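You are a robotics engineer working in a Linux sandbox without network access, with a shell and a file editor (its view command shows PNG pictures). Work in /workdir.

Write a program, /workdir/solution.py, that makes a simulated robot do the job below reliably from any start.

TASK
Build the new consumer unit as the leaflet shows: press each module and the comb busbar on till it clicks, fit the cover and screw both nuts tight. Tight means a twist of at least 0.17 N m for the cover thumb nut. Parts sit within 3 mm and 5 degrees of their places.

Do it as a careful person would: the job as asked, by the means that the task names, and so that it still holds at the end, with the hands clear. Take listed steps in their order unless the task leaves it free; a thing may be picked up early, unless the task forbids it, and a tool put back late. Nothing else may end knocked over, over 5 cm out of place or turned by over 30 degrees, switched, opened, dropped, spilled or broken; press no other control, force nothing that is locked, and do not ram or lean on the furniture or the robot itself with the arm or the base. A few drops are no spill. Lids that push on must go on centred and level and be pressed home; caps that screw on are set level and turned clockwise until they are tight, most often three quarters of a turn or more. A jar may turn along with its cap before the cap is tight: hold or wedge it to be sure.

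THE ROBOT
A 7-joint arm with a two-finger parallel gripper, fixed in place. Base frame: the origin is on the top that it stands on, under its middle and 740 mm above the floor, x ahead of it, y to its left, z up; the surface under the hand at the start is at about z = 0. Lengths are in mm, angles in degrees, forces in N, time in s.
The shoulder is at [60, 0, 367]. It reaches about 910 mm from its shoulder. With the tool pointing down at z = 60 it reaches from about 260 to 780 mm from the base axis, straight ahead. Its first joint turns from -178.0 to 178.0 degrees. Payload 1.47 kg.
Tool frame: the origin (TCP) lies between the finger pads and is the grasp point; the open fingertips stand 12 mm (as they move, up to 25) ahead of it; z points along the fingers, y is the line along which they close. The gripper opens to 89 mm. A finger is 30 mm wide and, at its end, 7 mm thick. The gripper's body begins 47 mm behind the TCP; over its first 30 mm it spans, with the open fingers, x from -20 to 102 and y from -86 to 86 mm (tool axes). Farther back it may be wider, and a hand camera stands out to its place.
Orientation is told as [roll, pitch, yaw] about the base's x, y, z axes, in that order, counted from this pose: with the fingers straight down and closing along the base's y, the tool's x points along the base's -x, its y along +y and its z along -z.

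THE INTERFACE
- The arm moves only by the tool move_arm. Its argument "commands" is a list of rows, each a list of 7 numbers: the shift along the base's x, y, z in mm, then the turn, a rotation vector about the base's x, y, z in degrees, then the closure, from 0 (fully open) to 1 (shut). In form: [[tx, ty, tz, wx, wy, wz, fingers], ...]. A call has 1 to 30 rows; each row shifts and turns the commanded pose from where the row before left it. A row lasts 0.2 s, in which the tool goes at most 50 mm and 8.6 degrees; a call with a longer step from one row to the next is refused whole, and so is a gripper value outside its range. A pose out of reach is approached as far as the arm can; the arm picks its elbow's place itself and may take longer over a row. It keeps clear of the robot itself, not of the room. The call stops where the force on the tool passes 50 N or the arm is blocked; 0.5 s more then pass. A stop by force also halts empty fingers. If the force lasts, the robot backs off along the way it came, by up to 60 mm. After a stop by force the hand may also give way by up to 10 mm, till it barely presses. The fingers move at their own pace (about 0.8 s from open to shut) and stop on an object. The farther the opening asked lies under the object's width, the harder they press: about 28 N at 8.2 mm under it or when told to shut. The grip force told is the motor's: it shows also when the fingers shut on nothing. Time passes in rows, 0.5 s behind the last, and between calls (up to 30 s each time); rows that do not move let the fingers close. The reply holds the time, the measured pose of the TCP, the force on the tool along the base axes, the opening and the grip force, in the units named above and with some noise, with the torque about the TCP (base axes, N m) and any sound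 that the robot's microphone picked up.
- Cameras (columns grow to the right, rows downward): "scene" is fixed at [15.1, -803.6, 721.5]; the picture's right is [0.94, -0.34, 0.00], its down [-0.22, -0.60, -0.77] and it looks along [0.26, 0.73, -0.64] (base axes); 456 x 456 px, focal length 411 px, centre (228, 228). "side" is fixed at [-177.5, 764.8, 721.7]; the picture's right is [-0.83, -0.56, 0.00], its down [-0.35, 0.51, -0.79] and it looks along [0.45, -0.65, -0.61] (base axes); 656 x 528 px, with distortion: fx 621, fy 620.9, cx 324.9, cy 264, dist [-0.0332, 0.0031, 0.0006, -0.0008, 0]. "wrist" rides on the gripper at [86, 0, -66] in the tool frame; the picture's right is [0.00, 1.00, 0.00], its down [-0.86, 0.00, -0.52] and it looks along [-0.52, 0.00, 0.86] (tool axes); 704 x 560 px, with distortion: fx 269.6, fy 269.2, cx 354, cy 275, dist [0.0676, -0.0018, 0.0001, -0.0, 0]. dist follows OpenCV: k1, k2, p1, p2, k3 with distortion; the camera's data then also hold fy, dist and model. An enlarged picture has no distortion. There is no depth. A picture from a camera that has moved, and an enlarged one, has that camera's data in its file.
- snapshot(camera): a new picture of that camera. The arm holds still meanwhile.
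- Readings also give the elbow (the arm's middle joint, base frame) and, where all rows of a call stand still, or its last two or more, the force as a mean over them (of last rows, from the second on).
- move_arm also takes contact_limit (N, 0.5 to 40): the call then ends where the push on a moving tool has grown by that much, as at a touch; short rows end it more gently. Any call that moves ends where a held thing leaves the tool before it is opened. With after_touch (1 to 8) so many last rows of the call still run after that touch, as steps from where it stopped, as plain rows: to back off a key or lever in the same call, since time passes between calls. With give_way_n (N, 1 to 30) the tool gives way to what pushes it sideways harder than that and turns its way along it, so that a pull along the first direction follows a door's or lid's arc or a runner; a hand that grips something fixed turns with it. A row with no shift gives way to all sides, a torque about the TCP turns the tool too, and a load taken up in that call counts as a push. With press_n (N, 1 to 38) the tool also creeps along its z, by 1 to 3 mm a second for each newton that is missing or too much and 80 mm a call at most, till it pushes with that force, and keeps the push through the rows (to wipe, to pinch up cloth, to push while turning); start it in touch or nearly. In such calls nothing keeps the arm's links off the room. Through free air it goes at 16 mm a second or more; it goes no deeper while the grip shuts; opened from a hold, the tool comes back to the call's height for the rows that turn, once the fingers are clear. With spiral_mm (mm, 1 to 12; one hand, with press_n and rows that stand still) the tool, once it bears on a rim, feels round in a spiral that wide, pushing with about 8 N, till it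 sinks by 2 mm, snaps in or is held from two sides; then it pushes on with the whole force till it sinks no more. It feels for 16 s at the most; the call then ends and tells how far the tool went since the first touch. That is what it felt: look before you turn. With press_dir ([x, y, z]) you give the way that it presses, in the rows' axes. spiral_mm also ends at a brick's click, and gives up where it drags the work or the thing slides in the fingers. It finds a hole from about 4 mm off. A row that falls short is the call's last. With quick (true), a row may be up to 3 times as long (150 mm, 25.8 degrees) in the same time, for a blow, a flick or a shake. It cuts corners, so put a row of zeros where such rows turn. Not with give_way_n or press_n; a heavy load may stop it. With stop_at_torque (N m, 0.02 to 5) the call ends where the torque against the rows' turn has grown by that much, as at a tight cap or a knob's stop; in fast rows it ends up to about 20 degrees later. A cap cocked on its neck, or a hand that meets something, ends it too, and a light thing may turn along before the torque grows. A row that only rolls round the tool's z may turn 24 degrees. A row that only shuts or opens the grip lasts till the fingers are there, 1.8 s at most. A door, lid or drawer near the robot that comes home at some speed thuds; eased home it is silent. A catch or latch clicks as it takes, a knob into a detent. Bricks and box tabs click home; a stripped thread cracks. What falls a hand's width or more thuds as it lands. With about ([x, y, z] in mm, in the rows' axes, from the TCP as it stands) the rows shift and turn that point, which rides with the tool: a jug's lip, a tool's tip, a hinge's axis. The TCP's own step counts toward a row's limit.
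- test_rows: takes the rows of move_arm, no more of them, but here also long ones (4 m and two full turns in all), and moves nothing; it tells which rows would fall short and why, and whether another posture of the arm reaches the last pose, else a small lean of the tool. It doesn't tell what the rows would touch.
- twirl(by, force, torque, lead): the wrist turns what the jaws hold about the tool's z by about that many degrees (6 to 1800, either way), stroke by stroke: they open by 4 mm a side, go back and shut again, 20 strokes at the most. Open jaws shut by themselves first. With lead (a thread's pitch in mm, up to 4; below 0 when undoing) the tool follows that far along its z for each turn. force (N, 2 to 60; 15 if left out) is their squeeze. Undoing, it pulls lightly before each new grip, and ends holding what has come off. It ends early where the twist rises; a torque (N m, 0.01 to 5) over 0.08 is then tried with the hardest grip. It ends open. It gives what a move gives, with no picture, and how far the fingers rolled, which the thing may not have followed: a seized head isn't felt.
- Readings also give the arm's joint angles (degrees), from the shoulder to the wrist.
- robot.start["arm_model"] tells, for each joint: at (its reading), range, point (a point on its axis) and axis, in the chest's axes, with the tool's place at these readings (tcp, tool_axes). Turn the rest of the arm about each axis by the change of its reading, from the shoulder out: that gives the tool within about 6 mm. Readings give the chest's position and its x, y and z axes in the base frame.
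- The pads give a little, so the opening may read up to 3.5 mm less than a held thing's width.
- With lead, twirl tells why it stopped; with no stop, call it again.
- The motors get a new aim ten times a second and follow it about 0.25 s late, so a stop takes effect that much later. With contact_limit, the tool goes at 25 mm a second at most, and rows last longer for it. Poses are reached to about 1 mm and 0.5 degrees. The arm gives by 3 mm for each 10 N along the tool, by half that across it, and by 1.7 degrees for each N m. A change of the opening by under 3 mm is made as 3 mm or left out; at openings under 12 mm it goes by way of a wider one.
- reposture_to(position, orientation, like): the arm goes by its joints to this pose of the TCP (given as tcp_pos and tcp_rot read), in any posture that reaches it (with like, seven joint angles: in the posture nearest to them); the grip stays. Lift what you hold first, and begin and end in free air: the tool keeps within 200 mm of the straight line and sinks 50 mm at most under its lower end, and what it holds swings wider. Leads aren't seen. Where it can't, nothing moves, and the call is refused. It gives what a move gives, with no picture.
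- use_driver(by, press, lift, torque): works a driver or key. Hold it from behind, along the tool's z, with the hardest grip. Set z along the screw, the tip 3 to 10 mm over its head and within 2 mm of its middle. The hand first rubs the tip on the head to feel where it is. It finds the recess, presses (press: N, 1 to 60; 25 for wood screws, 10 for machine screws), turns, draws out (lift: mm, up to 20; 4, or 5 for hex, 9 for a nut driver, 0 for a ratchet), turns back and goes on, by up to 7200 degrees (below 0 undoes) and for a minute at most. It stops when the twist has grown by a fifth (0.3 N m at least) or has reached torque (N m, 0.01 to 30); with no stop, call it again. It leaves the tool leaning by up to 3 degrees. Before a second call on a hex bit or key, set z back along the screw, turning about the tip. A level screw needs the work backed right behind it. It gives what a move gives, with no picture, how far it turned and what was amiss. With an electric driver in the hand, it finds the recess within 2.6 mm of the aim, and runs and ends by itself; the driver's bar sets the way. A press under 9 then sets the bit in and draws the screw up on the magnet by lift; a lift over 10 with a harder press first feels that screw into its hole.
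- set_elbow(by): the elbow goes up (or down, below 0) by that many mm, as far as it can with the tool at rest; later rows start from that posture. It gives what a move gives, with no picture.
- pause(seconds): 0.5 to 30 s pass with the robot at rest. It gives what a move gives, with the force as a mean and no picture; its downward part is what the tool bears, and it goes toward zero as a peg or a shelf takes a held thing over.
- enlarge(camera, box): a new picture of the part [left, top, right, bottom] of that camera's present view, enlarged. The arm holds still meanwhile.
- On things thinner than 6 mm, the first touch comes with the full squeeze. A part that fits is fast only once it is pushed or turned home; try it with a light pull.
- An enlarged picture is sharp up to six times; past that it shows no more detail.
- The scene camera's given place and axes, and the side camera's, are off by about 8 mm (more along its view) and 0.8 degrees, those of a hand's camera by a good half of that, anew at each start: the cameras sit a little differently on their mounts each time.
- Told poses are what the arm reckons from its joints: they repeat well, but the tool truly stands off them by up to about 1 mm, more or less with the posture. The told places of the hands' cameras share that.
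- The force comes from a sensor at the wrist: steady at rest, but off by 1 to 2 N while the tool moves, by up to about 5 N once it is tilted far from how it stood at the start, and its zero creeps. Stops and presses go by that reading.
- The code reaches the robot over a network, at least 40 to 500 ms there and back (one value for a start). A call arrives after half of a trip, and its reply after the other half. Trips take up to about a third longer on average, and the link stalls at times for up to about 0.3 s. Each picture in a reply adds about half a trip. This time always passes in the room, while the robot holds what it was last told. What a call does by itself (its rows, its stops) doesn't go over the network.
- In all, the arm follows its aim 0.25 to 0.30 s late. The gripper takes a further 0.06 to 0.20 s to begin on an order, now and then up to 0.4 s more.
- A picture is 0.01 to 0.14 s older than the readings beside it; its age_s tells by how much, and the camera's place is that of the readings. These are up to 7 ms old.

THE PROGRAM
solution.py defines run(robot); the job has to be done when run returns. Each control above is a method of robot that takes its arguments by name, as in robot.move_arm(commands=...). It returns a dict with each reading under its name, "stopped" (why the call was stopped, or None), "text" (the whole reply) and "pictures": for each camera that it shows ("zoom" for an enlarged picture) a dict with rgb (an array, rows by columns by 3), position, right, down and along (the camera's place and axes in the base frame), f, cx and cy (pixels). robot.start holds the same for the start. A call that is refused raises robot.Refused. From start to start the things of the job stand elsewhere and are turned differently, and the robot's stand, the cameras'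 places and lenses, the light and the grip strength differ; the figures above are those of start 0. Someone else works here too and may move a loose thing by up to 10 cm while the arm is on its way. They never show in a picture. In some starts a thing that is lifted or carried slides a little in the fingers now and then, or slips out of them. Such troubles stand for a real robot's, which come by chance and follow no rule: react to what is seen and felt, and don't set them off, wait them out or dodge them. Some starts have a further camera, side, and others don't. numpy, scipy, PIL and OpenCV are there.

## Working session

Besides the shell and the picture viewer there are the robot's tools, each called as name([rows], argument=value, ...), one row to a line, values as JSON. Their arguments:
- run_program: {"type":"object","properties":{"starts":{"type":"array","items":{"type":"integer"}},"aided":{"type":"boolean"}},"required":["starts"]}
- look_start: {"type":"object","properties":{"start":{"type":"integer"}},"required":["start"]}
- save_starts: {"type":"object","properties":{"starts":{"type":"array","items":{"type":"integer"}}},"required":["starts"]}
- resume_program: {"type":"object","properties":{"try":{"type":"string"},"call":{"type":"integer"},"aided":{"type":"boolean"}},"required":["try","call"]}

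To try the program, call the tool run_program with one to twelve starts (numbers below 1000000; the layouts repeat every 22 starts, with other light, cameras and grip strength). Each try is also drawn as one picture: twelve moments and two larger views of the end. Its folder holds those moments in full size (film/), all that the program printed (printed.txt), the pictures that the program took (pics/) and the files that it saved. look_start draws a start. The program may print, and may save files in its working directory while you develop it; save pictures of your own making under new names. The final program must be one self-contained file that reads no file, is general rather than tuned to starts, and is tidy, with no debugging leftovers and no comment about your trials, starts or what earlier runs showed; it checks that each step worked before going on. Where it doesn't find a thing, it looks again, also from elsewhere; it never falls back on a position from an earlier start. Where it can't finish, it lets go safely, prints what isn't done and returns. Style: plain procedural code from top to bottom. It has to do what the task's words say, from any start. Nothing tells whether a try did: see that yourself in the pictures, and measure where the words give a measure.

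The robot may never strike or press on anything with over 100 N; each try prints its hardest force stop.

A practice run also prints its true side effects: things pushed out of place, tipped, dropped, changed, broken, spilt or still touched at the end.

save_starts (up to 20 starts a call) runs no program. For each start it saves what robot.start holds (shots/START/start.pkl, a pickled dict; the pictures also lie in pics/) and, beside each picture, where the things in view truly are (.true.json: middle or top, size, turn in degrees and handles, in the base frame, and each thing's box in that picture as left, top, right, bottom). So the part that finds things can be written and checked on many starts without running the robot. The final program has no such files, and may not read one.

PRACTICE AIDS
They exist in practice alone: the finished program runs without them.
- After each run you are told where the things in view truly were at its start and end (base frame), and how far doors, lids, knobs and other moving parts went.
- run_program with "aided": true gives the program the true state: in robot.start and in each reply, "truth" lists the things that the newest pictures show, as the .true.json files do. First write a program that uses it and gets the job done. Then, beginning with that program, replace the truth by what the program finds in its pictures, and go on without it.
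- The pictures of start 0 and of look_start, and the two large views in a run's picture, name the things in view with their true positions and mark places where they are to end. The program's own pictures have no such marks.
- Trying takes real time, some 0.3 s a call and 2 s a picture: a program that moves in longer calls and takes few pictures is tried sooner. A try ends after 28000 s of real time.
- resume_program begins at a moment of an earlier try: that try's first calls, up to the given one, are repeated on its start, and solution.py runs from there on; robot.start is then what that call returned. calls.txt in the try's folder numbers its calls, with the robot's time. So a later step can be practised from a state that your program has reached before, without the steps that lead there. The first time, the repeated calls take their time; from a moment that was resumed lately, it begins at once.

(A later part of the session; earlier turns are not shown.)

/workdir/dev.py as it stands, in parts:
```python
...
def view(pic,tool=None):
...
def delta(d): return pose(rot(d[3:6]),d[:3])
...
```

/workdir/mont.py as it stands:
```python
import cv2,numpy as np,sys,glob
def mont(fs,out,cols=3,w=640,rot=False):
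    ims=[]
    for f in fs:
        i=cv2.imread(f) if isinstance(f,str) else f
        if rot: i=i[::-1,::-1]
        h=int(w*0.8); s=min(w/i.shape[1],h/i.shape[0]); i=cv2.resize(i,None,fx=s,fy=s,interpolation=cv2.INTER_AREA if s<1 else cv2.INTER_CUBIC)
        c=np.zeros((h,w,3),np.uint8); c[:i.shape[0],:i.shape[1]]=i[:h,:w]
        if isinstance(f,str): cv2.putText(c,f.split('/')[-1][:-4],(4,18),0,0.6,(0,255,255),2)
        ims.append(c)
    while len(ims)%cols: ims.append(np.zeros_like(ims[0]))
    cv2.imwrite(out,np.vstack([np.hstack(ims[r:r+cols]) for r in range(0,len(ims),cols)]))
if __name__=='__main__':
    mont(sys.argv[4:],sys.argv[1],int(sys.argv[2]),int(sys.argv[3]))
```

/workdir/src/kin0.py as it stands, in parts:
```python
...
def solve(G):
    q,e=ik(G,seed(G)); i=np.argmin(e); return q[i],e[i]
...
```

View /workdir/v/a.png

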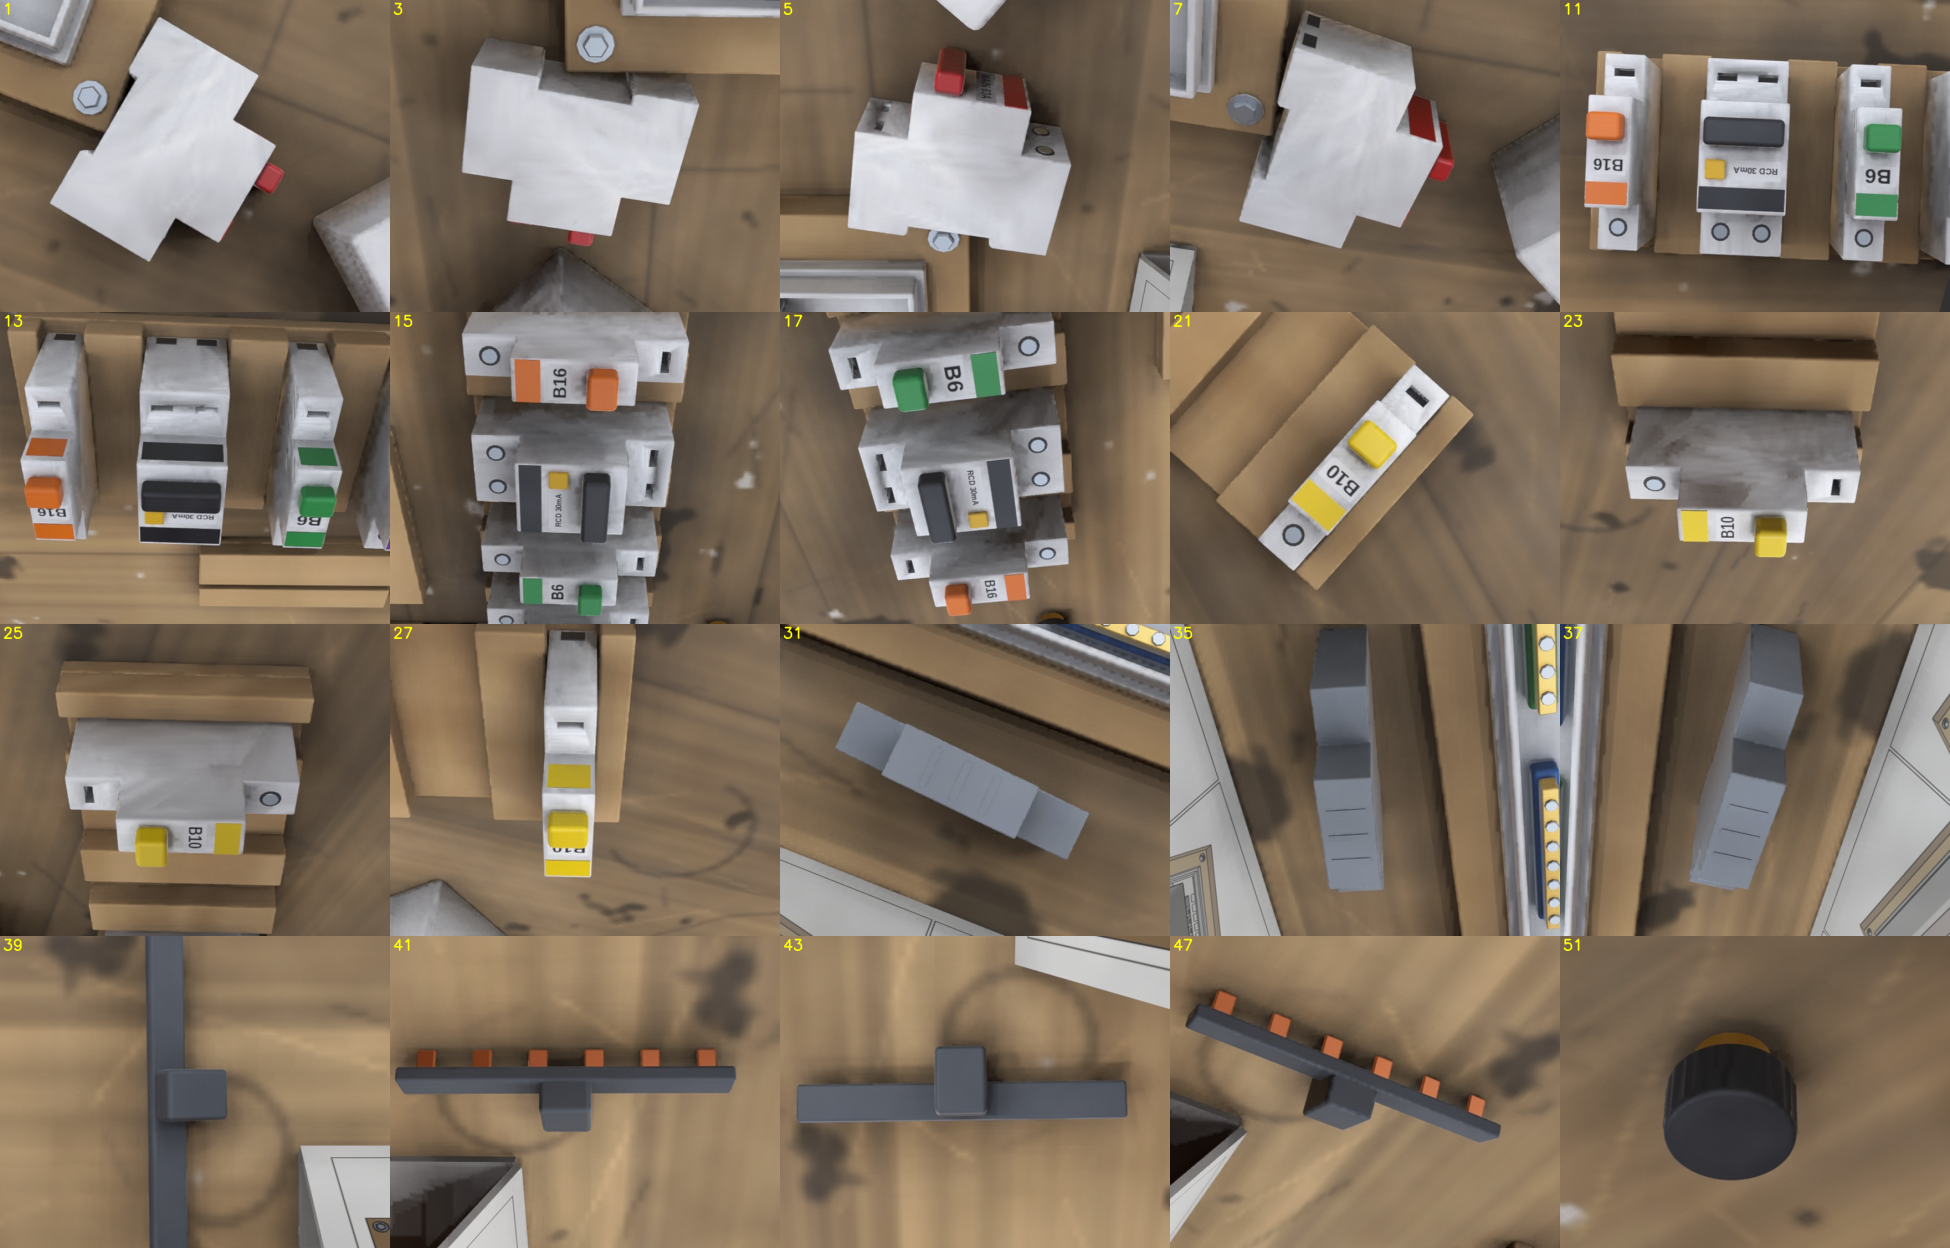

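View /workdir/v/b.png

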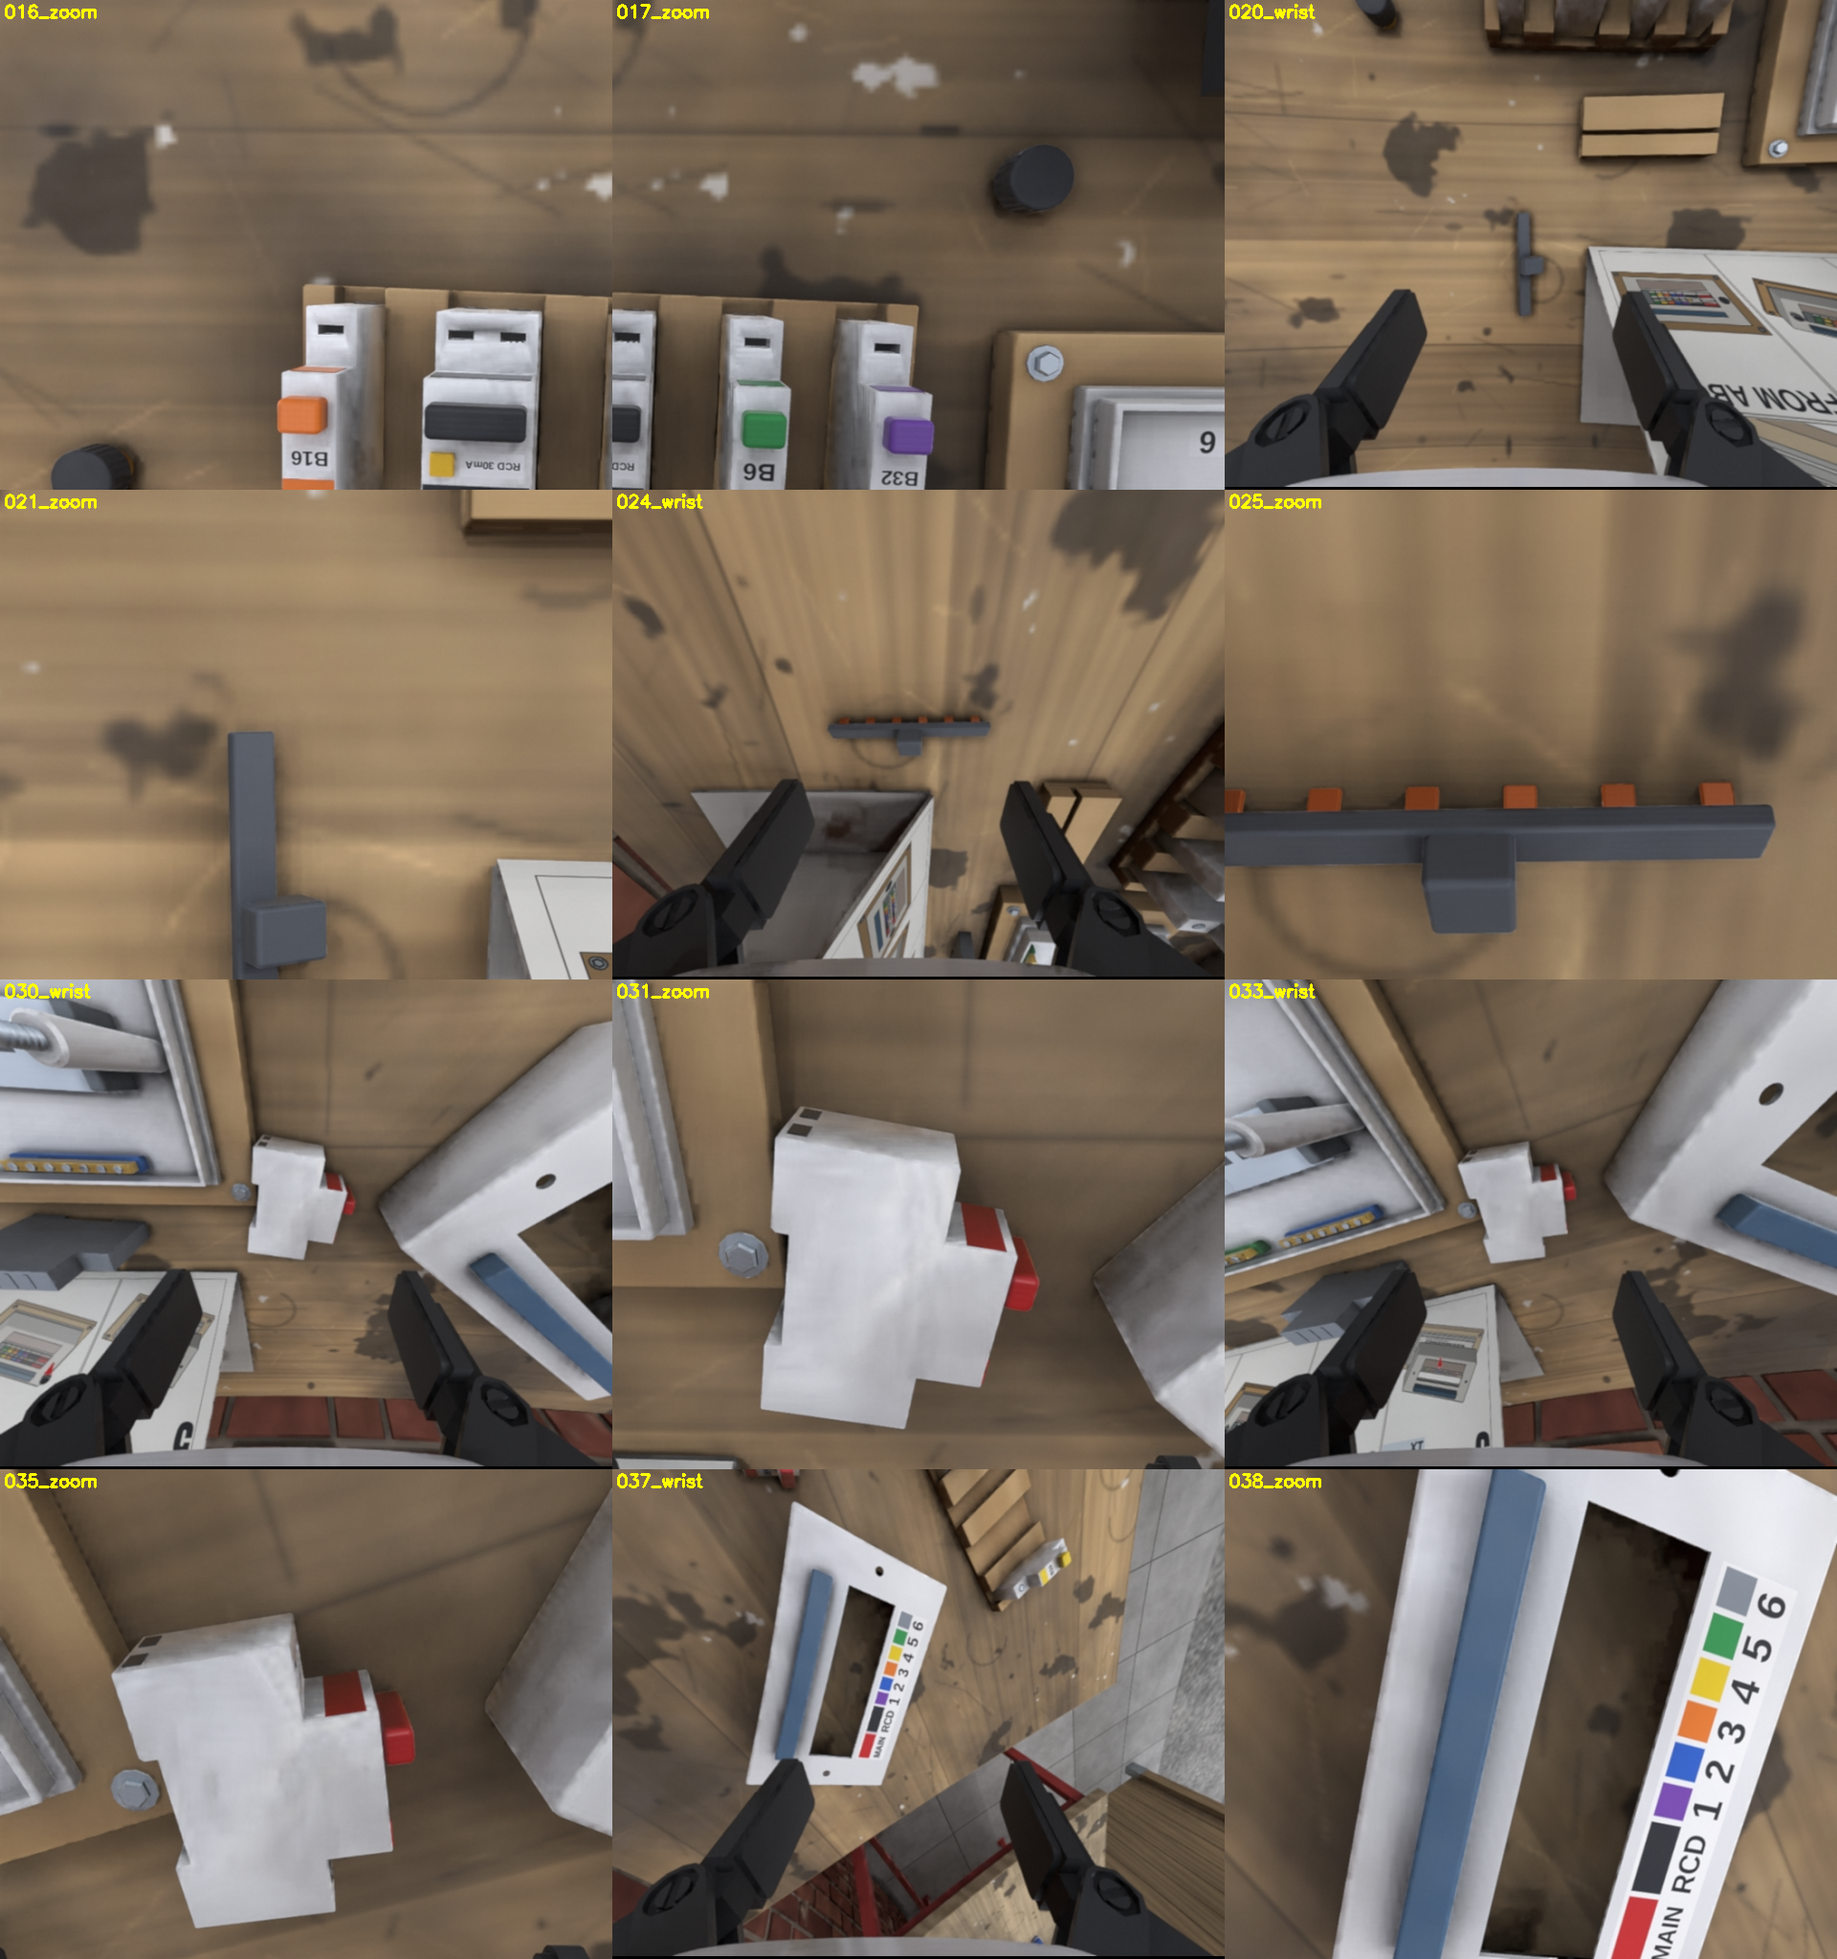

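```bash
cd /workdir; cat > src/a_head.py <<'E'
"""Build the consumer unit: eight modules, the comb busbar, the cover and two thumb nuts.

Every part is modelled by coloured boxes and cylinders. The models are found in the hand
camera's pictures, fitted to their edges, and used to plan grasps and clear paths.
Lengths are in mm and angles in degrees; poses are 4 x 4 matrices in the base frame.
"""
import itertools

import cv2
import numpy as np
from scipy.spatial.transform import Rotation


# ---------------------------------------------------------------- poses

def rot(x=0.0, y=0.0, z=0.0):
    return Rotation.from_rotvec([x, y, z], degrees=True).as_matrix()


def pose(R=np.eye(3), p=(0, 0, 0)):
    T = np.eye(4)
    T[:3, :3], T[:3, 3] = R, p
    return T


def shift(x=0.0, y=0.0, z=0.0):
    return pose(p=(x, y, z))


def turn(x=0.0, y=0.0, z=0.0):
    return pose(rot(x, y, z))


def inv(T):
    return np.linalg.inv(T)


def apply(T, points):
    return np.asarray(points, float) @ T[:3, :3].T + T[:3, 3]


def unit(v):
    return v / np.maximum(np.linalg.norm(v, axis=-1, keepdims=True), 1e-9)


def rotvec(R):
    return Rotation.from_matrix(R).as_rotvec(degrees=True)


def apart(A, B):
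    """Distance and angle between two poses."""
    return np.linalg.norm(A[:3, 3] - B[:3, 3]), np.linalg.norm(rotvec(A[:3, :3] @ B[:3, :3].T))


def heading(T):
    return np.degrees(np.arctan2(T[1, 0], T[0, 0]))

E
cat > src/b_models.py <<'E'

# ---------------------------------------------------------------- models

PAINTS = {'wood': (150, 120, 85), 'white': (200, 200, 205), 'black': (48, 48, 54), 'slate': (75, 80, 92),
          'grey': (125, 132, 146), 'steel': (160, 172, 188), 'brass': (215, 170, 80), 'copper': (190, 95, 55),
          'handle': (75, 105, 140), 'red': (190, 55, 60), 'purple': (125, 75, 175), 'blue': (55, 100, 200),
          'orange': (225, 120, 60), 'yellow': (225, 195, 55), 'green': (60, 145, 80)}
PAINT = {name: i for i, name in enumerate(PAINTS)}
RGB = np.array(list(PAINTS.values()), float)


def box(x, y, z, paint, round_=False):
    """One row of a shape. A range is (from, to), or one number for plus and minus that."""
    x, y, z = (sorted(r) if np.ndim(r) else (-r, r) for r in (x, y, z))
    return [x[0], y[0], z[0], x[1], y[1], z[1], PAINT[paint], round_]


def disc(x, y, radius, z, paint):
    return box((x - radius, x + radius), (y - radius, y + radius), z, paint, True)


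def module_shape(ways, colour):
    half = 9 * ways - 0.1
    body = 'white' if colour else 'grey'
    rows = [box(half, 43, (6, 48), body), box(half, (-43, -18), (0, 6), body), box(half, (18, 43), (0, 6), body),
            box(half, 22.5, (48, 66), body)]
    if colour:
        rows += [box(half - 2.5, (-13, -3), (66, 75), colour), box(half - 1, (12, 21), (66, 66.1), colour),
                 box(half - 1, (-22.6, -22.5), (54, 63), colour)]
        for x in 18 * np.arange(ways) - 9 * (ways - 1):
            rows += [box((x - 4, x + 4), (-35, -32), (48, 48.1), 'black'), disc(x, 33, 4, (48, 48.1), 'grey'),
                     box((x - 4, x + 4), (-43.1, -43), (1, 7), 'black')]
    return np.array(rows)


def unit_shape():
    rows = [box(154, 94, (0, 18), 'wood'), box(130, 74, (18, 25), 'white'), box(91, 17.5, (25, 33), 'steel')]
    rows += [box((x - 5.5, x + 5.5), 2.5, (33, 33.1), 'slate') for x in np.arange(-81, 82, 18)]
    for s, colour in ((-1, 'blue'), (1, 'green')):
        rows += [box(126, (67 * s, 70 * s), (25, 37), 'white'), box((123 * s, 126 * s), 70, (25, 37), 'white'),
                 box((91 * s, 97 * s), 16, (25, 51), 'slate'),
                 disc(113 * s, 0, 6.5, (25, 88), 'white'), disc(113 * s, 0, 2.5, (88, 103), 'steel'),
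                 box((13 * s, 87 * s), (53, 63), (25, 33), colour), box((15 * s, 85 * s), (55, 61), (33, 40), 'brass'),
                 disc(142 * s, 82, 7, (18, 19), 'steel'), disc(142 * s, -82, 7, (18, 19), 'steel')]
    return np.array(rows)


def cover_shape():
    rows = [box(80, (35, 49), (69, 83), 'handle')]
    for s in (-1, 1):
        rows += [box(130, (24 * s, 74 * s), (66, 69), 'white'), box((93 * s, 130 * s), 24, (66, 69), 'white'),
                 box(130, (71 * s, 74 * s), (0, 66), 'white'), box((127 * s, 130 * s), 71, (0, 66), 'white'),
                 disc(113 * s, 0, 4.5, (69, 69.1), 'black')]
    edges = [-90, -54, -18, 0, 18, 36, 54, 72, 90]
    paints = ['red', 'black', 'purple', 'blue', 'orange', 'yellow', 'green', 'grey']
    rows += [box((a + 1, b - 1), (-42, -28), (69, 69.1), paint) for a, b, paint in zip(edges, edges[1:], paints)]
    return np.array(rows)


def busbar_shape():
    rows = [box(53, 5, (7, 13), 'slate'), box(7, (-17, 1), (11, 23), 'slate')]
    return np.array(rows + [box((x - 3, x + 3), 1, (0, 7), 'copper') for x in np.arange(-45, 46, 18)])


def nut_shape():
    return np.array([disc(0, 0, 12.5, (5, 21), 'black'), disc(0, 0, 8, (0, 5), 'brass')])

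E
cat > src/c_vision.py <<'E'

# ---------------------------------------------------------------- pictures and edge fitting

def cast(shape, origin, rays):
    """Where rays first meet a shape: distance (inf for a miss) and row."""
    rays = np.where(np.abs(rays) < 1e-9, 1e-9, rays)[:, None]
    a, b = (shape[:, :3] - origin) / rays, (shape[:, 3:6] - origin) / rays
    near, far = np.minimum(a, b), np.maximum(a, b)
    for i in np.flatnonzero(shape[:, 7]):
        centre, radius = (shape[i, :2] + shape[i, 3:5]) / 2 - origin[:2], (shape[i, 3] - shape[i, 0]) / 2
        flat = rays[:, 0, :2]
        square = (flat ** 2).sum(1)
        middle = flat @ centre / square
        spread = middle ** 2 - (centre @ centre - radius ** 2) / square
        root = np.sqrt(np.abs(spread)) * np.sign(spread)
        near[:, i, :2], far[:, i, :2] = (middle - root)[:, None], (middle + root)[:, None]
    near, far = near.max(2), far.min(2)
    near[(near >= far) | (near < 0)] = np.inf
    return near.min(1), near.argmin(1)


def trace(things, origin, rays):
    """Distance, paint and index of the first thing on each ray; wood and -1 where there is none."""
    depth, paint, owner = np.full(len(rays), np.inf), np.zeros(len(rays), int), np.full(len(rays), -1)
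    for k, thing in enumerate(things):
        shape, T = thing['shape'], thing['pose']
        low, high = shape[:, :3].min(0), shape[:, 3:6].max(0)
        centre = apply(T, (low + high) / 2) - origin
        close = np.flatnonzero(centre @ centre - (rays @ centre) ** 2 < ((high - low) ** 2).sum() / 4)
        if len(close):
            d, row = cast(shape, apply(inv(T), origin), rays[close] @ T[:3, :3])
            hit = d < depth[close]
            depth[close[hit]], paint[close[hit]], owner[close[hit]] = d[hit], shape[row[hit], 6], k
    return depth, paint, owner


def project(K, camera, points):
    local = (points - camera[:3, 3]) @ camera[:3, :3]
    return local[..., :2] / np.maximum(local[..., 2:], 1e-3) * K[[0, 1], [0, 1]] + K[:2, 2]


def outline(shape, eye, step):
    """Points along a shape's edges with their directions and rows; eye sets the cylinders' flanks."""
    points, tangents, rows = [], [], []

    def line(a, b, row):
        length = np.linalg.norm(b - a)
        if length > 1.5:
            n = int(np.clip(length / step, 2, 30))
            points.append(a + (b - a) * ((np.arange(n) + 0.8) / (n + 0.6))[:, None])
            tangents.append(np.tile((b - a) / length, (n, 1)))
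            rows.append(np.full(n, row))

    for row, entry in enumerate(shape):
        ends = entry[:6].reshape(2, 3)
        faces = [(0, 1) if size > 0.5 else (1,) for size in ends[1] - ends[0]]
        if entry[7]:
            centre, radius = ends.mean(0)[:2], (ends[1, 0] - ends[0, 0]) / 2
            angles = np.linspace(0, 2 * np.pi, max(10, int(6 * radius / step)), endpoint=False)
            c, s = np.cos(angles), np.sin(angles)
            for z in ends[faces[2], 2]:
                points.append(np.c_[centre[0] + radius * c, centre[1] + radius * s, 0 * c + z])
                tangents.append(np.c_[-s, c, 0 * c])
                rows.append(np.full(len(c), row))
            away = eye[:2] - centre
            if np.linalg.norm(away) > radius:
                for sign in (-1, 1):
                    angle = np.arctan2(away[1], away[0]) + sign * np.arccos(radius / np.linalg.norm(away))
                    flank = centre + radius * np.array([np.cos(angle), np.sin(angle)])
                    line(np.r_[flank, ends[0, 2]], np.r_[flank, ends[1, 2]], row)
            continue
        for axis in range(3):
            for corner in itertools.product(*[(0,) if k == axis else faces[k] for k in range(3)]):
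                a = ends[corner, [0, 1, 2]]
                b = a.copy()
                b[axis] = ends[1, axis]
                line(a, b, row)
    return np.vstack(points), np.vstack(tangents), np.concatenate(rows)


def visible_edges(view, camera, shape, T, others, step):
    """The model's edge points that show in a view, with the change of colour expected across each."""
    eye = camera[:3, 3]
    local, tangent, rows = outline(shape, apply(inv(T), eye), step)
    points, tangent = apply(T, local), tangent @ T[:3, :3].T
    uv = project(view['K'], camera, points)
    height, width = view['image'].shape[:2]
    across = np.cross(unit(points - eye), tangent)
    keep = ((uv > 4).all(1) & (uv < (width - 5, height - 5)).all(1) & (np.linalg.norm(across, axis=1) > 0.25))
    local, points, tangent, rows, across = local[keep], points[keep], tangent[keep], rows[keep], unit(across[keep])
    distance = np.linalg.norm(points - eye, axis=1)
    aside = np.maximum(0.3, 0.8 * distance / view['K'][0, 0])[:, None] * across
    things = [{'shape': shape, 'pose': T}] + others
    (d0, p0, o0), (d1, p1, o1) = (trace(things, eye, unit(points + s * aside - eye)) for s in (-1, 1))
    slack = 1 + 6 * np.linalg.norm(aside, axis=1)
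    keep = (p0 != p1) & (np.abs(np.minimum(d0, d1) - distance) < slack) & (np.where(d0 < d1, o0, o1) == 0)
    change = RGB[p1] - RGB[p0]
    change = unit(change - 0.75 * change.mean(1, keepdims=True))
    return local[keep], tangent[keep] @ T[:3, :3], change[keep], rows[keep]


def match_edges(view, camera, T, edges, reach):
    """Search across each edge point for the expected change of colour, up to reach mm either way.

    Gives each point's pixel normal, the offset found along it in pixels, and that find's strength.
    """
    K, (local, tangent, change) = view['K'], edges[:3]
    points = apply(T, local)
    uv = project(K, camera, points)
    along = unit(project(K, camera, points + 0.1 * tangent @ T[:3, :3].T) - uv)
    normal = np.c_[-along[:, 1], along[:, 0]]
    pixel = np.linalg.norm(points - camera[:3, 3], axis=1) / K[0, 0]
    stride = np.maximum(0.5, reach / pixel / 10)
    offsets = stride[:, None] * np.arange(-12, 13)
    profile = 0
    for slide in (-1.5, 0, 1.5):
        at = ((uv + slide * along)[:, None] + offsets[..., None] * normal[:, None]).astype(np.float32)
        colours = cv2.remap(view['image'], at[..., 0], at[..., 1], cv2.INTER_LINEAR, borderMode=cv2.BORDER_REPLICATE)
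        profile = profile + (colours * change[:, None]).sum(2) / 3
    slope = profile[:, 3:-1] - profile[:, 1:-3] + 0.5 * (profile[:, 4:] - profile[:, :-4])
    best = 1 + np.argmax((slope * np.exp(-0.5 * (np.arange(-10, 11) / 8) ** 2))[:, 1:-1], 1)
    every = np.arange(len(best))
    for _ in range(2):
        best = np.clip(best + np.argmax([slope[every, best + k] for k in (-1, 0, 1)], 0) - 1, 1, 19)
    a, b, c = (slope[every, best + k] for k in (-1, 0, 1))
    fraction = np.clip(0.5 * (a - c) / np.minimum(a - 2 * b + c, -1e-6), -1, 1)
    return normal, (best - 10 + fraction) * stride, np.where((b >= a) & (b >= c), b, 0), pixel

E
cat > dev2.py <<'E'
import pickle
exec(open('/workdir/src/a_head.py').read()+open('/workdir/src/b_models.py').read()+open('/workdir/src/c_vision.py').read())
import dev
from mont import mont
np.set_printoptions(precision=2,suppress=True,linewidth=170)
def mkview(x):
    v=dev.view(x[2],x[1]); v['image']=cv2.GaussianBlur(v['im'].astype(np.float32),(0,0),.8); return v
def draw(v,camera,shape,T,others=[],reach=2,step=2):
    im=v['im'][...,::-1].copy(); s=2; im=cv2.resize(im,None,fx=s,fy=s,interpolation=cv2.INTER_CUBIC)
    loc,t,rows=outline(shape,apply(inv(T),camera[:3,3]),1)
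    e=visible_edges(v,camera,shape,T,others,step)
    if len(e[0]):
        n,o,st,px=match_edges(v,camera,T,e,reach); uv=project(v['K'],camera,apply(T,e[0]))
        for a,b,w in zip(uv,uv+n*o[:,None],st):
            a=tuple(int(x) for x in (a+.5)*s);b=tuple(int(x) for x in (b+.5)*s)
            cv2.line(im,a,b,(0,255,0) if w>10 else (0,0,255),1); cv2.circle(im,a,2,(255,0,255),-1)
    return im
def bundle(V,shape,T,D,others=[],dimsig=1.5,Dsig=None,viewsig=(.5,.05),Tsig=(3,3,.3,.1,.1,3),reaches=(5,4,3,2,1.5,1,1,1),step=2,group=None):
    """free: shape bounds, T, D, per-view pose"""
    shape0=shape.copy(); shape=shape.copy(); nb=len(shape)*6
    group=list(range(len(V))) if group is None else group; ng=max(group)+1
    N=nb+12+6*ng; x=np.zeros(N)
    sig=np.r_[np.full(nb,dimsig),Tsig,Dsig if Dsig is not None else np.full(6,1e-4),np.tile(np.repeat(viewsig,3),ng)]
    def state(x,i):
        c=V[i]['T']@D@dev.delta(x[nb+6:nb+12]); g=x[nb+12+6*group[i]:][:6]; c=pose(dev.rot(g[3:])@c[:3,:3],c[:3,3]+g[:3])
        return c,pose(dev.rot(x[nb+3:nb+6])@T[:3,:3],T[:3,3]+x[nb:nb+3])
    for it,reach in enumerate(reaches):
        s=sig.copy()
        if it<2: s[:nb]=1e-4
        H=np.diag(1/s**2); g=-x/s**2; res=[]
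        shape[:,:6]=shape0[:,:6]+x[:nb].reshape(-1,6)
        thin=(shape0[:,3:6]-shape0[:,:3])<.5
        shape[:,:3]=np.where(thin,shape[:,3:6]-.1,shape[:,:3])
        for i,v in enumerate(V):
            c,Ti=state(x,i); sh=shape.copy()
            e=visible_edges(v,c,sh,Ti,others,step)
            if len(e[0])==0: continue
            n,o,st,px=match_edges(v,c,Ti,e,reach); loc=e[0]; rows=e[3]
            f=lambda c,T,loc: (project(v['K'],c,apply(T,loc))*n).sum(1)*px
            f0=f(c,Ti,loc); J=np.zeros((len(loc),N))
            fr=((loc-sh[rows,:3])/(sh[rows,3:6]-sh[rows,:3]))
            for a in range(3):
                d=(f(c,Ti,loc+.01*np.eye(3)[a])-f0)/.01
                J[np.arange(len(loc)),rows*6+a]=d*(1-fr[:,a])*~thin[rows,a]; J[np.arange(len(loc)),rows*6+3+a]=d*np.where(thin[rows,a],1,fr[:,a])
            for k in list(range(nb,nb+12))+list(range(nb+12+6*group[i],nb+18+6*group[i])):
                y=x.copy(); y[k]+=.01; J[:,k]=(f(*state(y,i),loc)-f0)/.01
            r=o*px; w=np.clip(st/25,0,1)*(st>6)/(1+(r/(reach*.3))**2)/(.5**2)
            H+=J.T@(J*w[:,None]); g+=J.T@(w*r); res.append(r[st>10])
        x+=np.linalg.solve(H,g)
    sd=np.sqrt(np.diag(np.linalg.inv(H)))
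    print('res',np.percentile(np.abs(np.concatenate(res)),[50,75,90]))
    return dict(shape=shape,sd=sd[:nb].reshape(-1,6),T=state(x,0)[1],D=D@dev.delta(x[nb+6:nb+12]),cams=[state(x,i)[0] for i in range(len(V))],g=x[nb+12:].reshape(-1,6))
def show(b,shape0):
    names=list(PAINTS)
    for r,r0,sd in zip(b['shape'],shape0,b['sd']):
        print(names[int(r[6])].ljust(7),' '.join((f'{r[k]:7.2f}' if sd[k]<.6 else f'({r0[k]:5.0f})') for k in (0,3,1,4,2,5)))
    print('T',b['T'][:3,3],Rotation.from_matrix(b['T'][:3,:3]).as_euler('xyz',degrees=True))
E
python3 - <<'E'
from dev2 import *
o=pickle.load(open('runs/006_start0/o.pkl','rb'))
V=[mkview(x) for x in o[:45]]; idx=[i for i in range(45) if i%5]
D=dev.delta([5.08,-0.91,4.94,-0.05,-0.03,-0.6]); T=pose(rot(z=-90),(309.3,0,0))
sh=unit_shape()
W=[V[i] for i in idx]
b=bundle(W,sh,T,D,Dsig=[3,3,3,.5,.5,.5],group=[i//5 for i in idx],Tsig=(3,3,1,.2,.2,3))
show(b,sh); print(b['D'][:3,3],rotvec(b['D'][:3,:3])); print(b['g'])
mont([draw(W[i],b['cams'][i],b['shape'],b['T']) for i in (0,1,20,23)],'v/a.png',2,900)
M=pose(Rotation.from_euler('xyz',[-31.14,0,90],degrees=True).as_matrix(),(86.5,0,-67))
for v in W: v['T']=v['tool']@M
b=bundle(W,sh,T,D,Dsig=[3,3,3,.5,.5,.5],group=[i//5 for i in idx],Tsig=(3,3,1,.2,.2,3))
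print(b['D'][:3,3],rotvec(b['D'][:3,:3]),b['T'][:3,3]); print(b['g'])
E
```

```text
res [0.08 0.19 0.38]
wood    ( -154) (  154) (  -94) (   94) (    0) (   18)
white   -129.42  129.43  -73.58   73.41   17.80   25.51
steel    -89.86   89.69  -17.35   18.46 (   25)   32.69
slate    -86.20  -75.19   -2.52    2.45 (   33)   33.40
slate    -68.27  -57.26   -2.50    2.45 (   33)   33.39
slate    -50.33  -39.32   -2.51    2.46 (   33)   33.38
slate    -32.39  -21.39   -2.51    2.46 (   33)   33.36
slate    -14.46   -3.46   -2.51    2.47 (   33)   33.36
slate      3.49   14.46   -2.52    2.46 (   33)   33.32
slate     21.43   32.41   -2.51    2.46 (   33)   33.32
slate     39.37   50.37   -2.52    2.44 (   33)   33.33
slate     57.35   68.31   -2.53    2.44 (   33)   33.37
slate     75.29   86.23   -2.51    2.45 (   33)   33.34
white   -125.95  125.94  -70.11 (  -67) (   25)   36.55
white   -125.78 ( -123)  -69.99   69.73 (   25)   36.78
slate    -97.32  -90.36  -15.62   15.68   26.03   50.57
white   -119.63 -105.76   -6.56    6.74 (   25)   88.39
steel   -115.68 -109.63   -2.38    2.64   89.08 (  103)
blue     -86.68  -13.24   53.54   62.17   26.10   32.81
brass    -84.57  -15.25   55.83   60.49   32.68   40.43
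steel   -149.97 -135.68   75.57   89.76 (   18)   18.20
steel   ( -149) -135.11  -89.20  -76.41   18.00   18.66
white   ( -126)  125.70 (   67)   69.88 (   25)   37.01
white   (  123)  125.89  -70.06   70.10 (   25)   36.59
slate     90.65   97.35  -15.69   15.69   25.97   50.75
white    105.67  119.58   -6.89    6.80 (   25)   88.32
steel    109.78  115.37   -3.78    3.66   89.08  101.06
green     12.89   86.78   53.40   62.34   26.22   33.10
brass     15.10   84.68   55.97   60.58 (   33)   40.27
steel    135.32  149.74   75.42   89.86 (   18)   18.12
steel    135.30  149.74  -89.61  -75.88 (   18)   18.39
T [309.25  -0.41   0.87] [ -0.01  -0.02 -89.95]
[ 5.58 -0.74  3.34] [-0.1  -0.06 -0.48]
[[-0.03 -0.16 -0.2   0.    0.02 -0.01]
 [-0.15  0.06 -0.07  0.01  0.01  0.01]
 [-0.    0.16 -0.16  0.02 -0.    0.01]
 [ 0.06 -0.37 -0.08  0.01  0.   -0.01]
 [-0.06  0.13 -0.05 -0.   -0.04  0.01]
 [-0.16  0.17 -0.16 -0.01  0.   -0.02]
 [ 0.01  0.01 -0.37  0.    0.03 -0.  ]
 [ 0.48 -0.18  0.64 -0.03  0.01  0.04]
 [-0.14  0.17  0.24  0.01 -0.02 -0.02]]
res [0.09 0.2  0.41]
[ 5.45 -1.14  4.05] [-0.1  -0.03 -0.5 ] [309.71   0.26   0.24]
[[ 0.04 -0.09  0.04  0.    0.01  0.06]
 [-0.    0.08  0.06  0.02 -0.03 -0.2 ]
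 [ 0.09 -0.   -0.15 -0.    0.    0.09]
 [ 0.01 -0.17 -0.02  0.03  0.02 -0.06]
 [-0.23 -0.   -0.01 -0.02 -0.04  0.06]
 [-0.02  0.39 -0.05 -0.01 -0.   -0.01]
 [-0.02 -0.2  -0.31 -0.01  0.04 -0.04]
 [ 0.24 -0.23  0.29 -0.04  0.01  0.16]
 [-0.12  0.22  0.1   0.03 -0.02 -0.06]]
```

View /workdir/v/a.png

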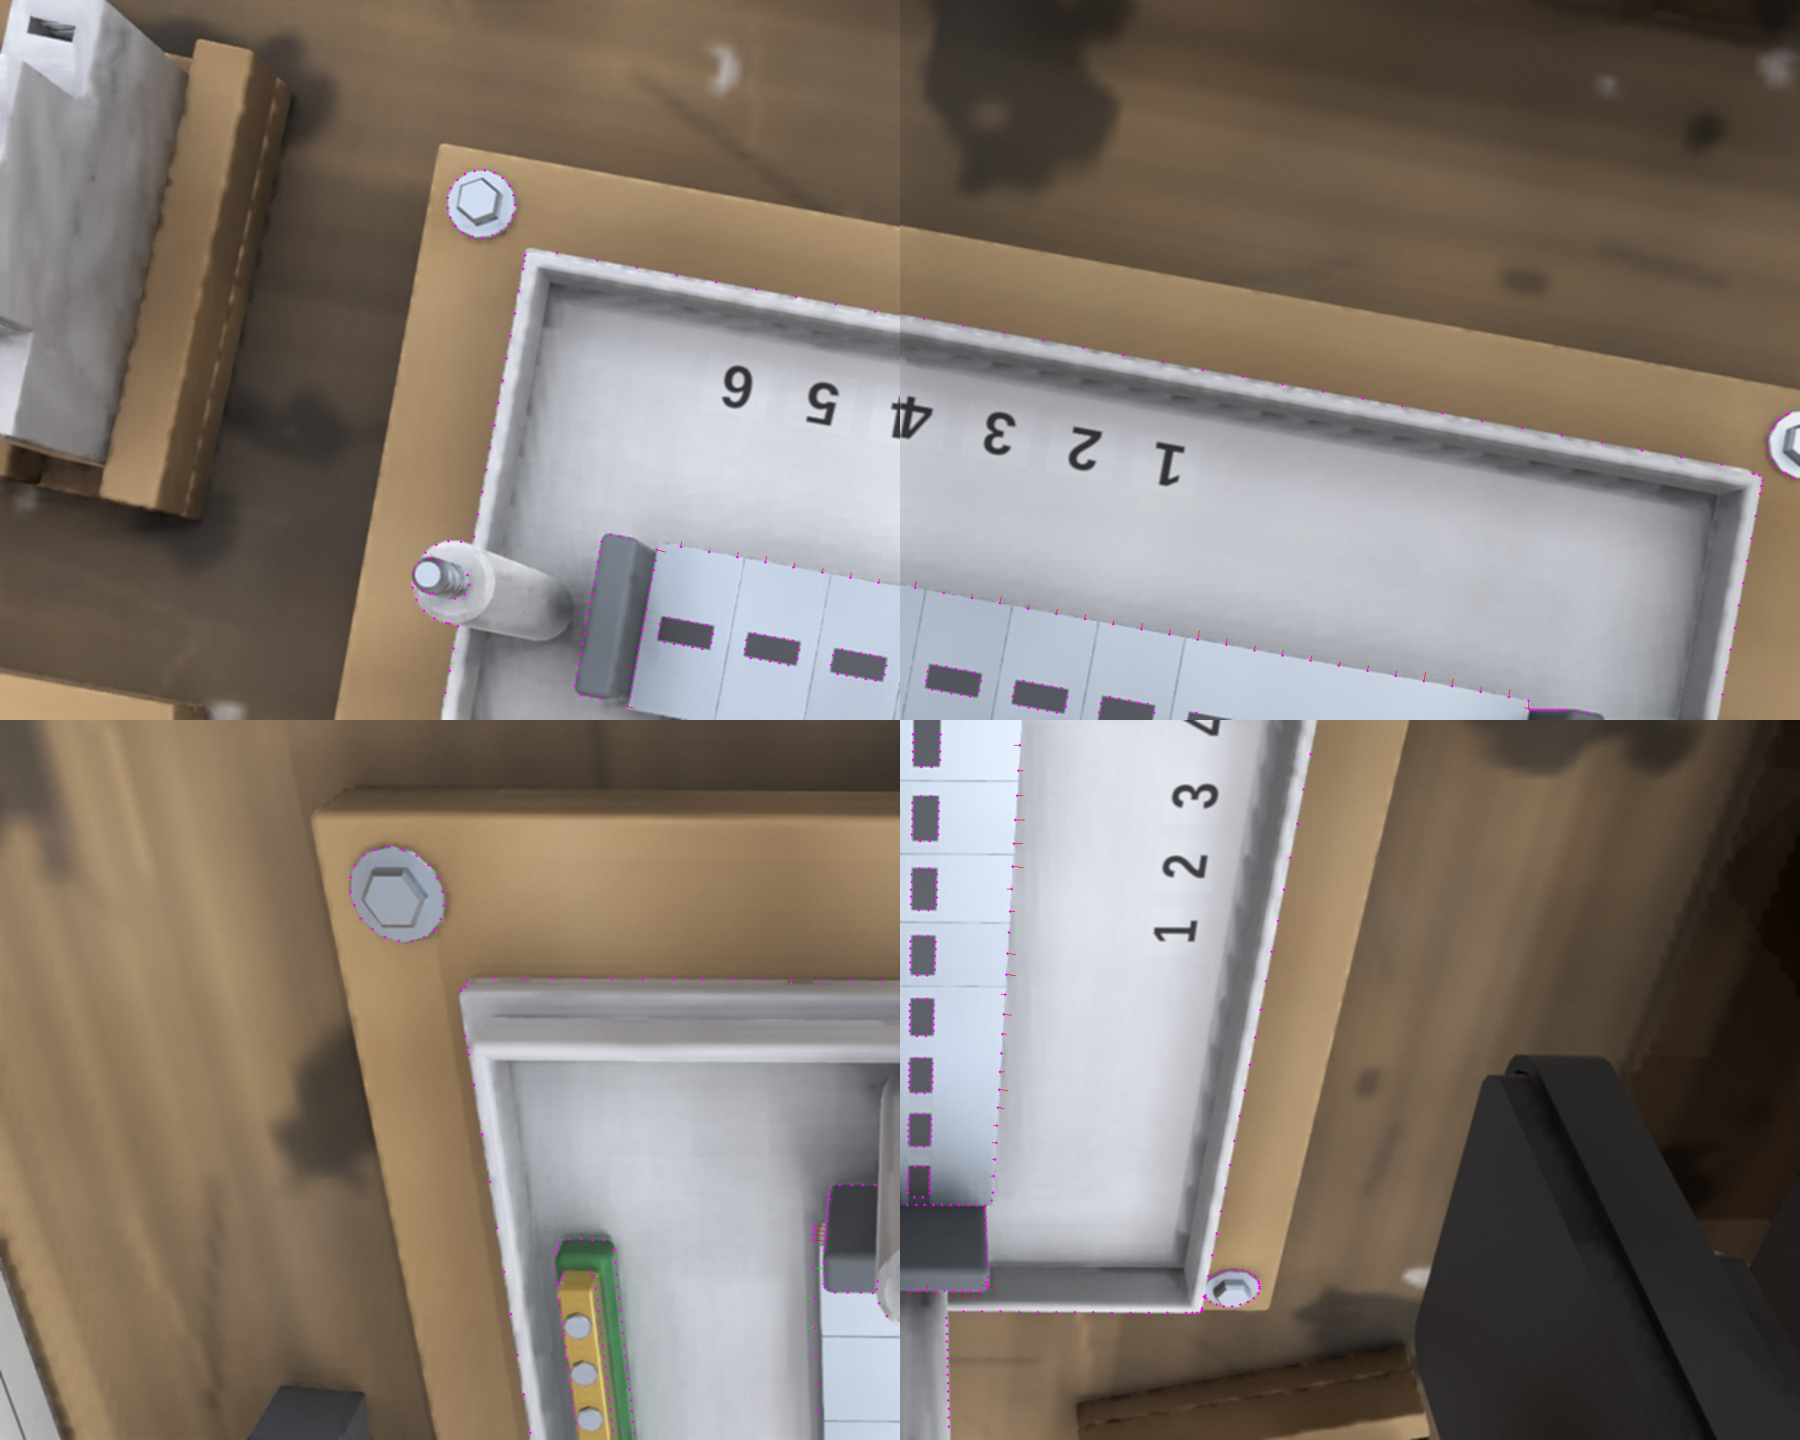

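```bash
cd /workdir; python3 - <<'E'
from dev2 import *
o=pickle.load(open('runs/007_start0/o.pkl','rb'))
V=[dev.view(x[2],x[1]) for x in o[1::2]]
A=np.vstack([np.c_[v['tool'][:3,:3],np.eye(3)] for v in V]); b=np.concatenate([v['T'][:3,3]-v['tool'][:3,3] for v in V])
x=np.linalg.lstsq(A,b,rcond=None)[0]; print(x,(A@x-b).reshape(-1,3).std(0))
Rs=Rotation.from_matrix([v['tool'][:3,:3].T@v['T'][:3,:3] for v in V]); Rm=Rs.mean(); print(Rm.as_euler('xyz',degrees=True),(Rs*Rm.inv()).as_rotvec(degrees=True).std(0))
Rt=[v['T'][:3,:3]@Rm.as_matrix().T for v in V]
A=np.vstack([np.c_[R,np.eye(3)] for R in Rt]);x=np.linalg.lstsq(A,b,rcond=None)[0]; print(x,(A@x-b).reshape(-1,3).std(0))
for v,R,r in list(zip(V,Rt,(A@x-b).reshape(-1,3)))[::2]: print(v['tool'][:3,3],r,rotvec(R@v['tool'][:3,:3].T))
E
```

```text
[ 86.42   0.   -66.12  -0.54  -0.79   0.79] [0.18 0.16 0.14]
[-31.13  -0.01  89.95] [0.04 0.04 0.03]
[ 86.41   0.01 -66.14  -0.56  -0.82   0.78] [0.16 0.15 0.14]
[438.9 203.7 163.7] [-0.06  0.02 -0.11] [-0.04  0.   -0.03]
[402.5 220.3 166.6] [ 0.32 -0.04 -0.18] [-0.08 -0.01  0.  ]
[404.1 191.1 188.9] [-0.23  0.3   0.01] [-0.06  0.03 -0.05]
[ 178.3 -318.   197.3] [0.24 0.16 0.06] [ 0.    0.   -0.04]
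[ 260.1 -262.   203.1] [-0.2  -0.15 -0.17] [-0.04  0.02  0.04]
[176.8 412.9 163.8] [-0.15  0.12  0.1 ] [-0.01 -0.03  0.04]
[128.2 457.6 186.3] [ 0.36 -0.07  0.05] [-0.07 -0.04  0.01]
[199.3 394.7 202.8] [ 0.07  0.02 -0.08] [-0.02  0.02  0.03]
[338.2  22.  189.7] [-0.16 -0.07  0.01] [-0.02  0.04  0.  ]
[425.6  62.5 187.9] [-0.14  0.08  0.25] [-0.06  0.02 -0.04]
[ 501.3 -417.8  142.3] [-0.04 -0.13  0.06] [ 0.02 -0.01 -0.03]
[ 442.2 -359.   141.8] [0.06 0.2  0.02] [ 0.03  0.02 -0.03]
[ 312.5 -507.1  119.1] [-0.15  0.19 -0.29] [-0.03  0.02  0.04]
[ 235.8 -559.8  149.9] [ 0.06  0.05 -0.04] [-0.    0.04  0.02]
[486.4 342.4 260. ] [-0.03  0.02 -0.17] [-0.04 -0.02 -0.01]
[459.1 -33.9 418.9] [-0.03 -0.07  0.05] [-0.03  0.01  0.02]
[420.2  65.8 407.9] [0.32 0.12 0.04] [-0.06 -0.01 -0.  ]
```

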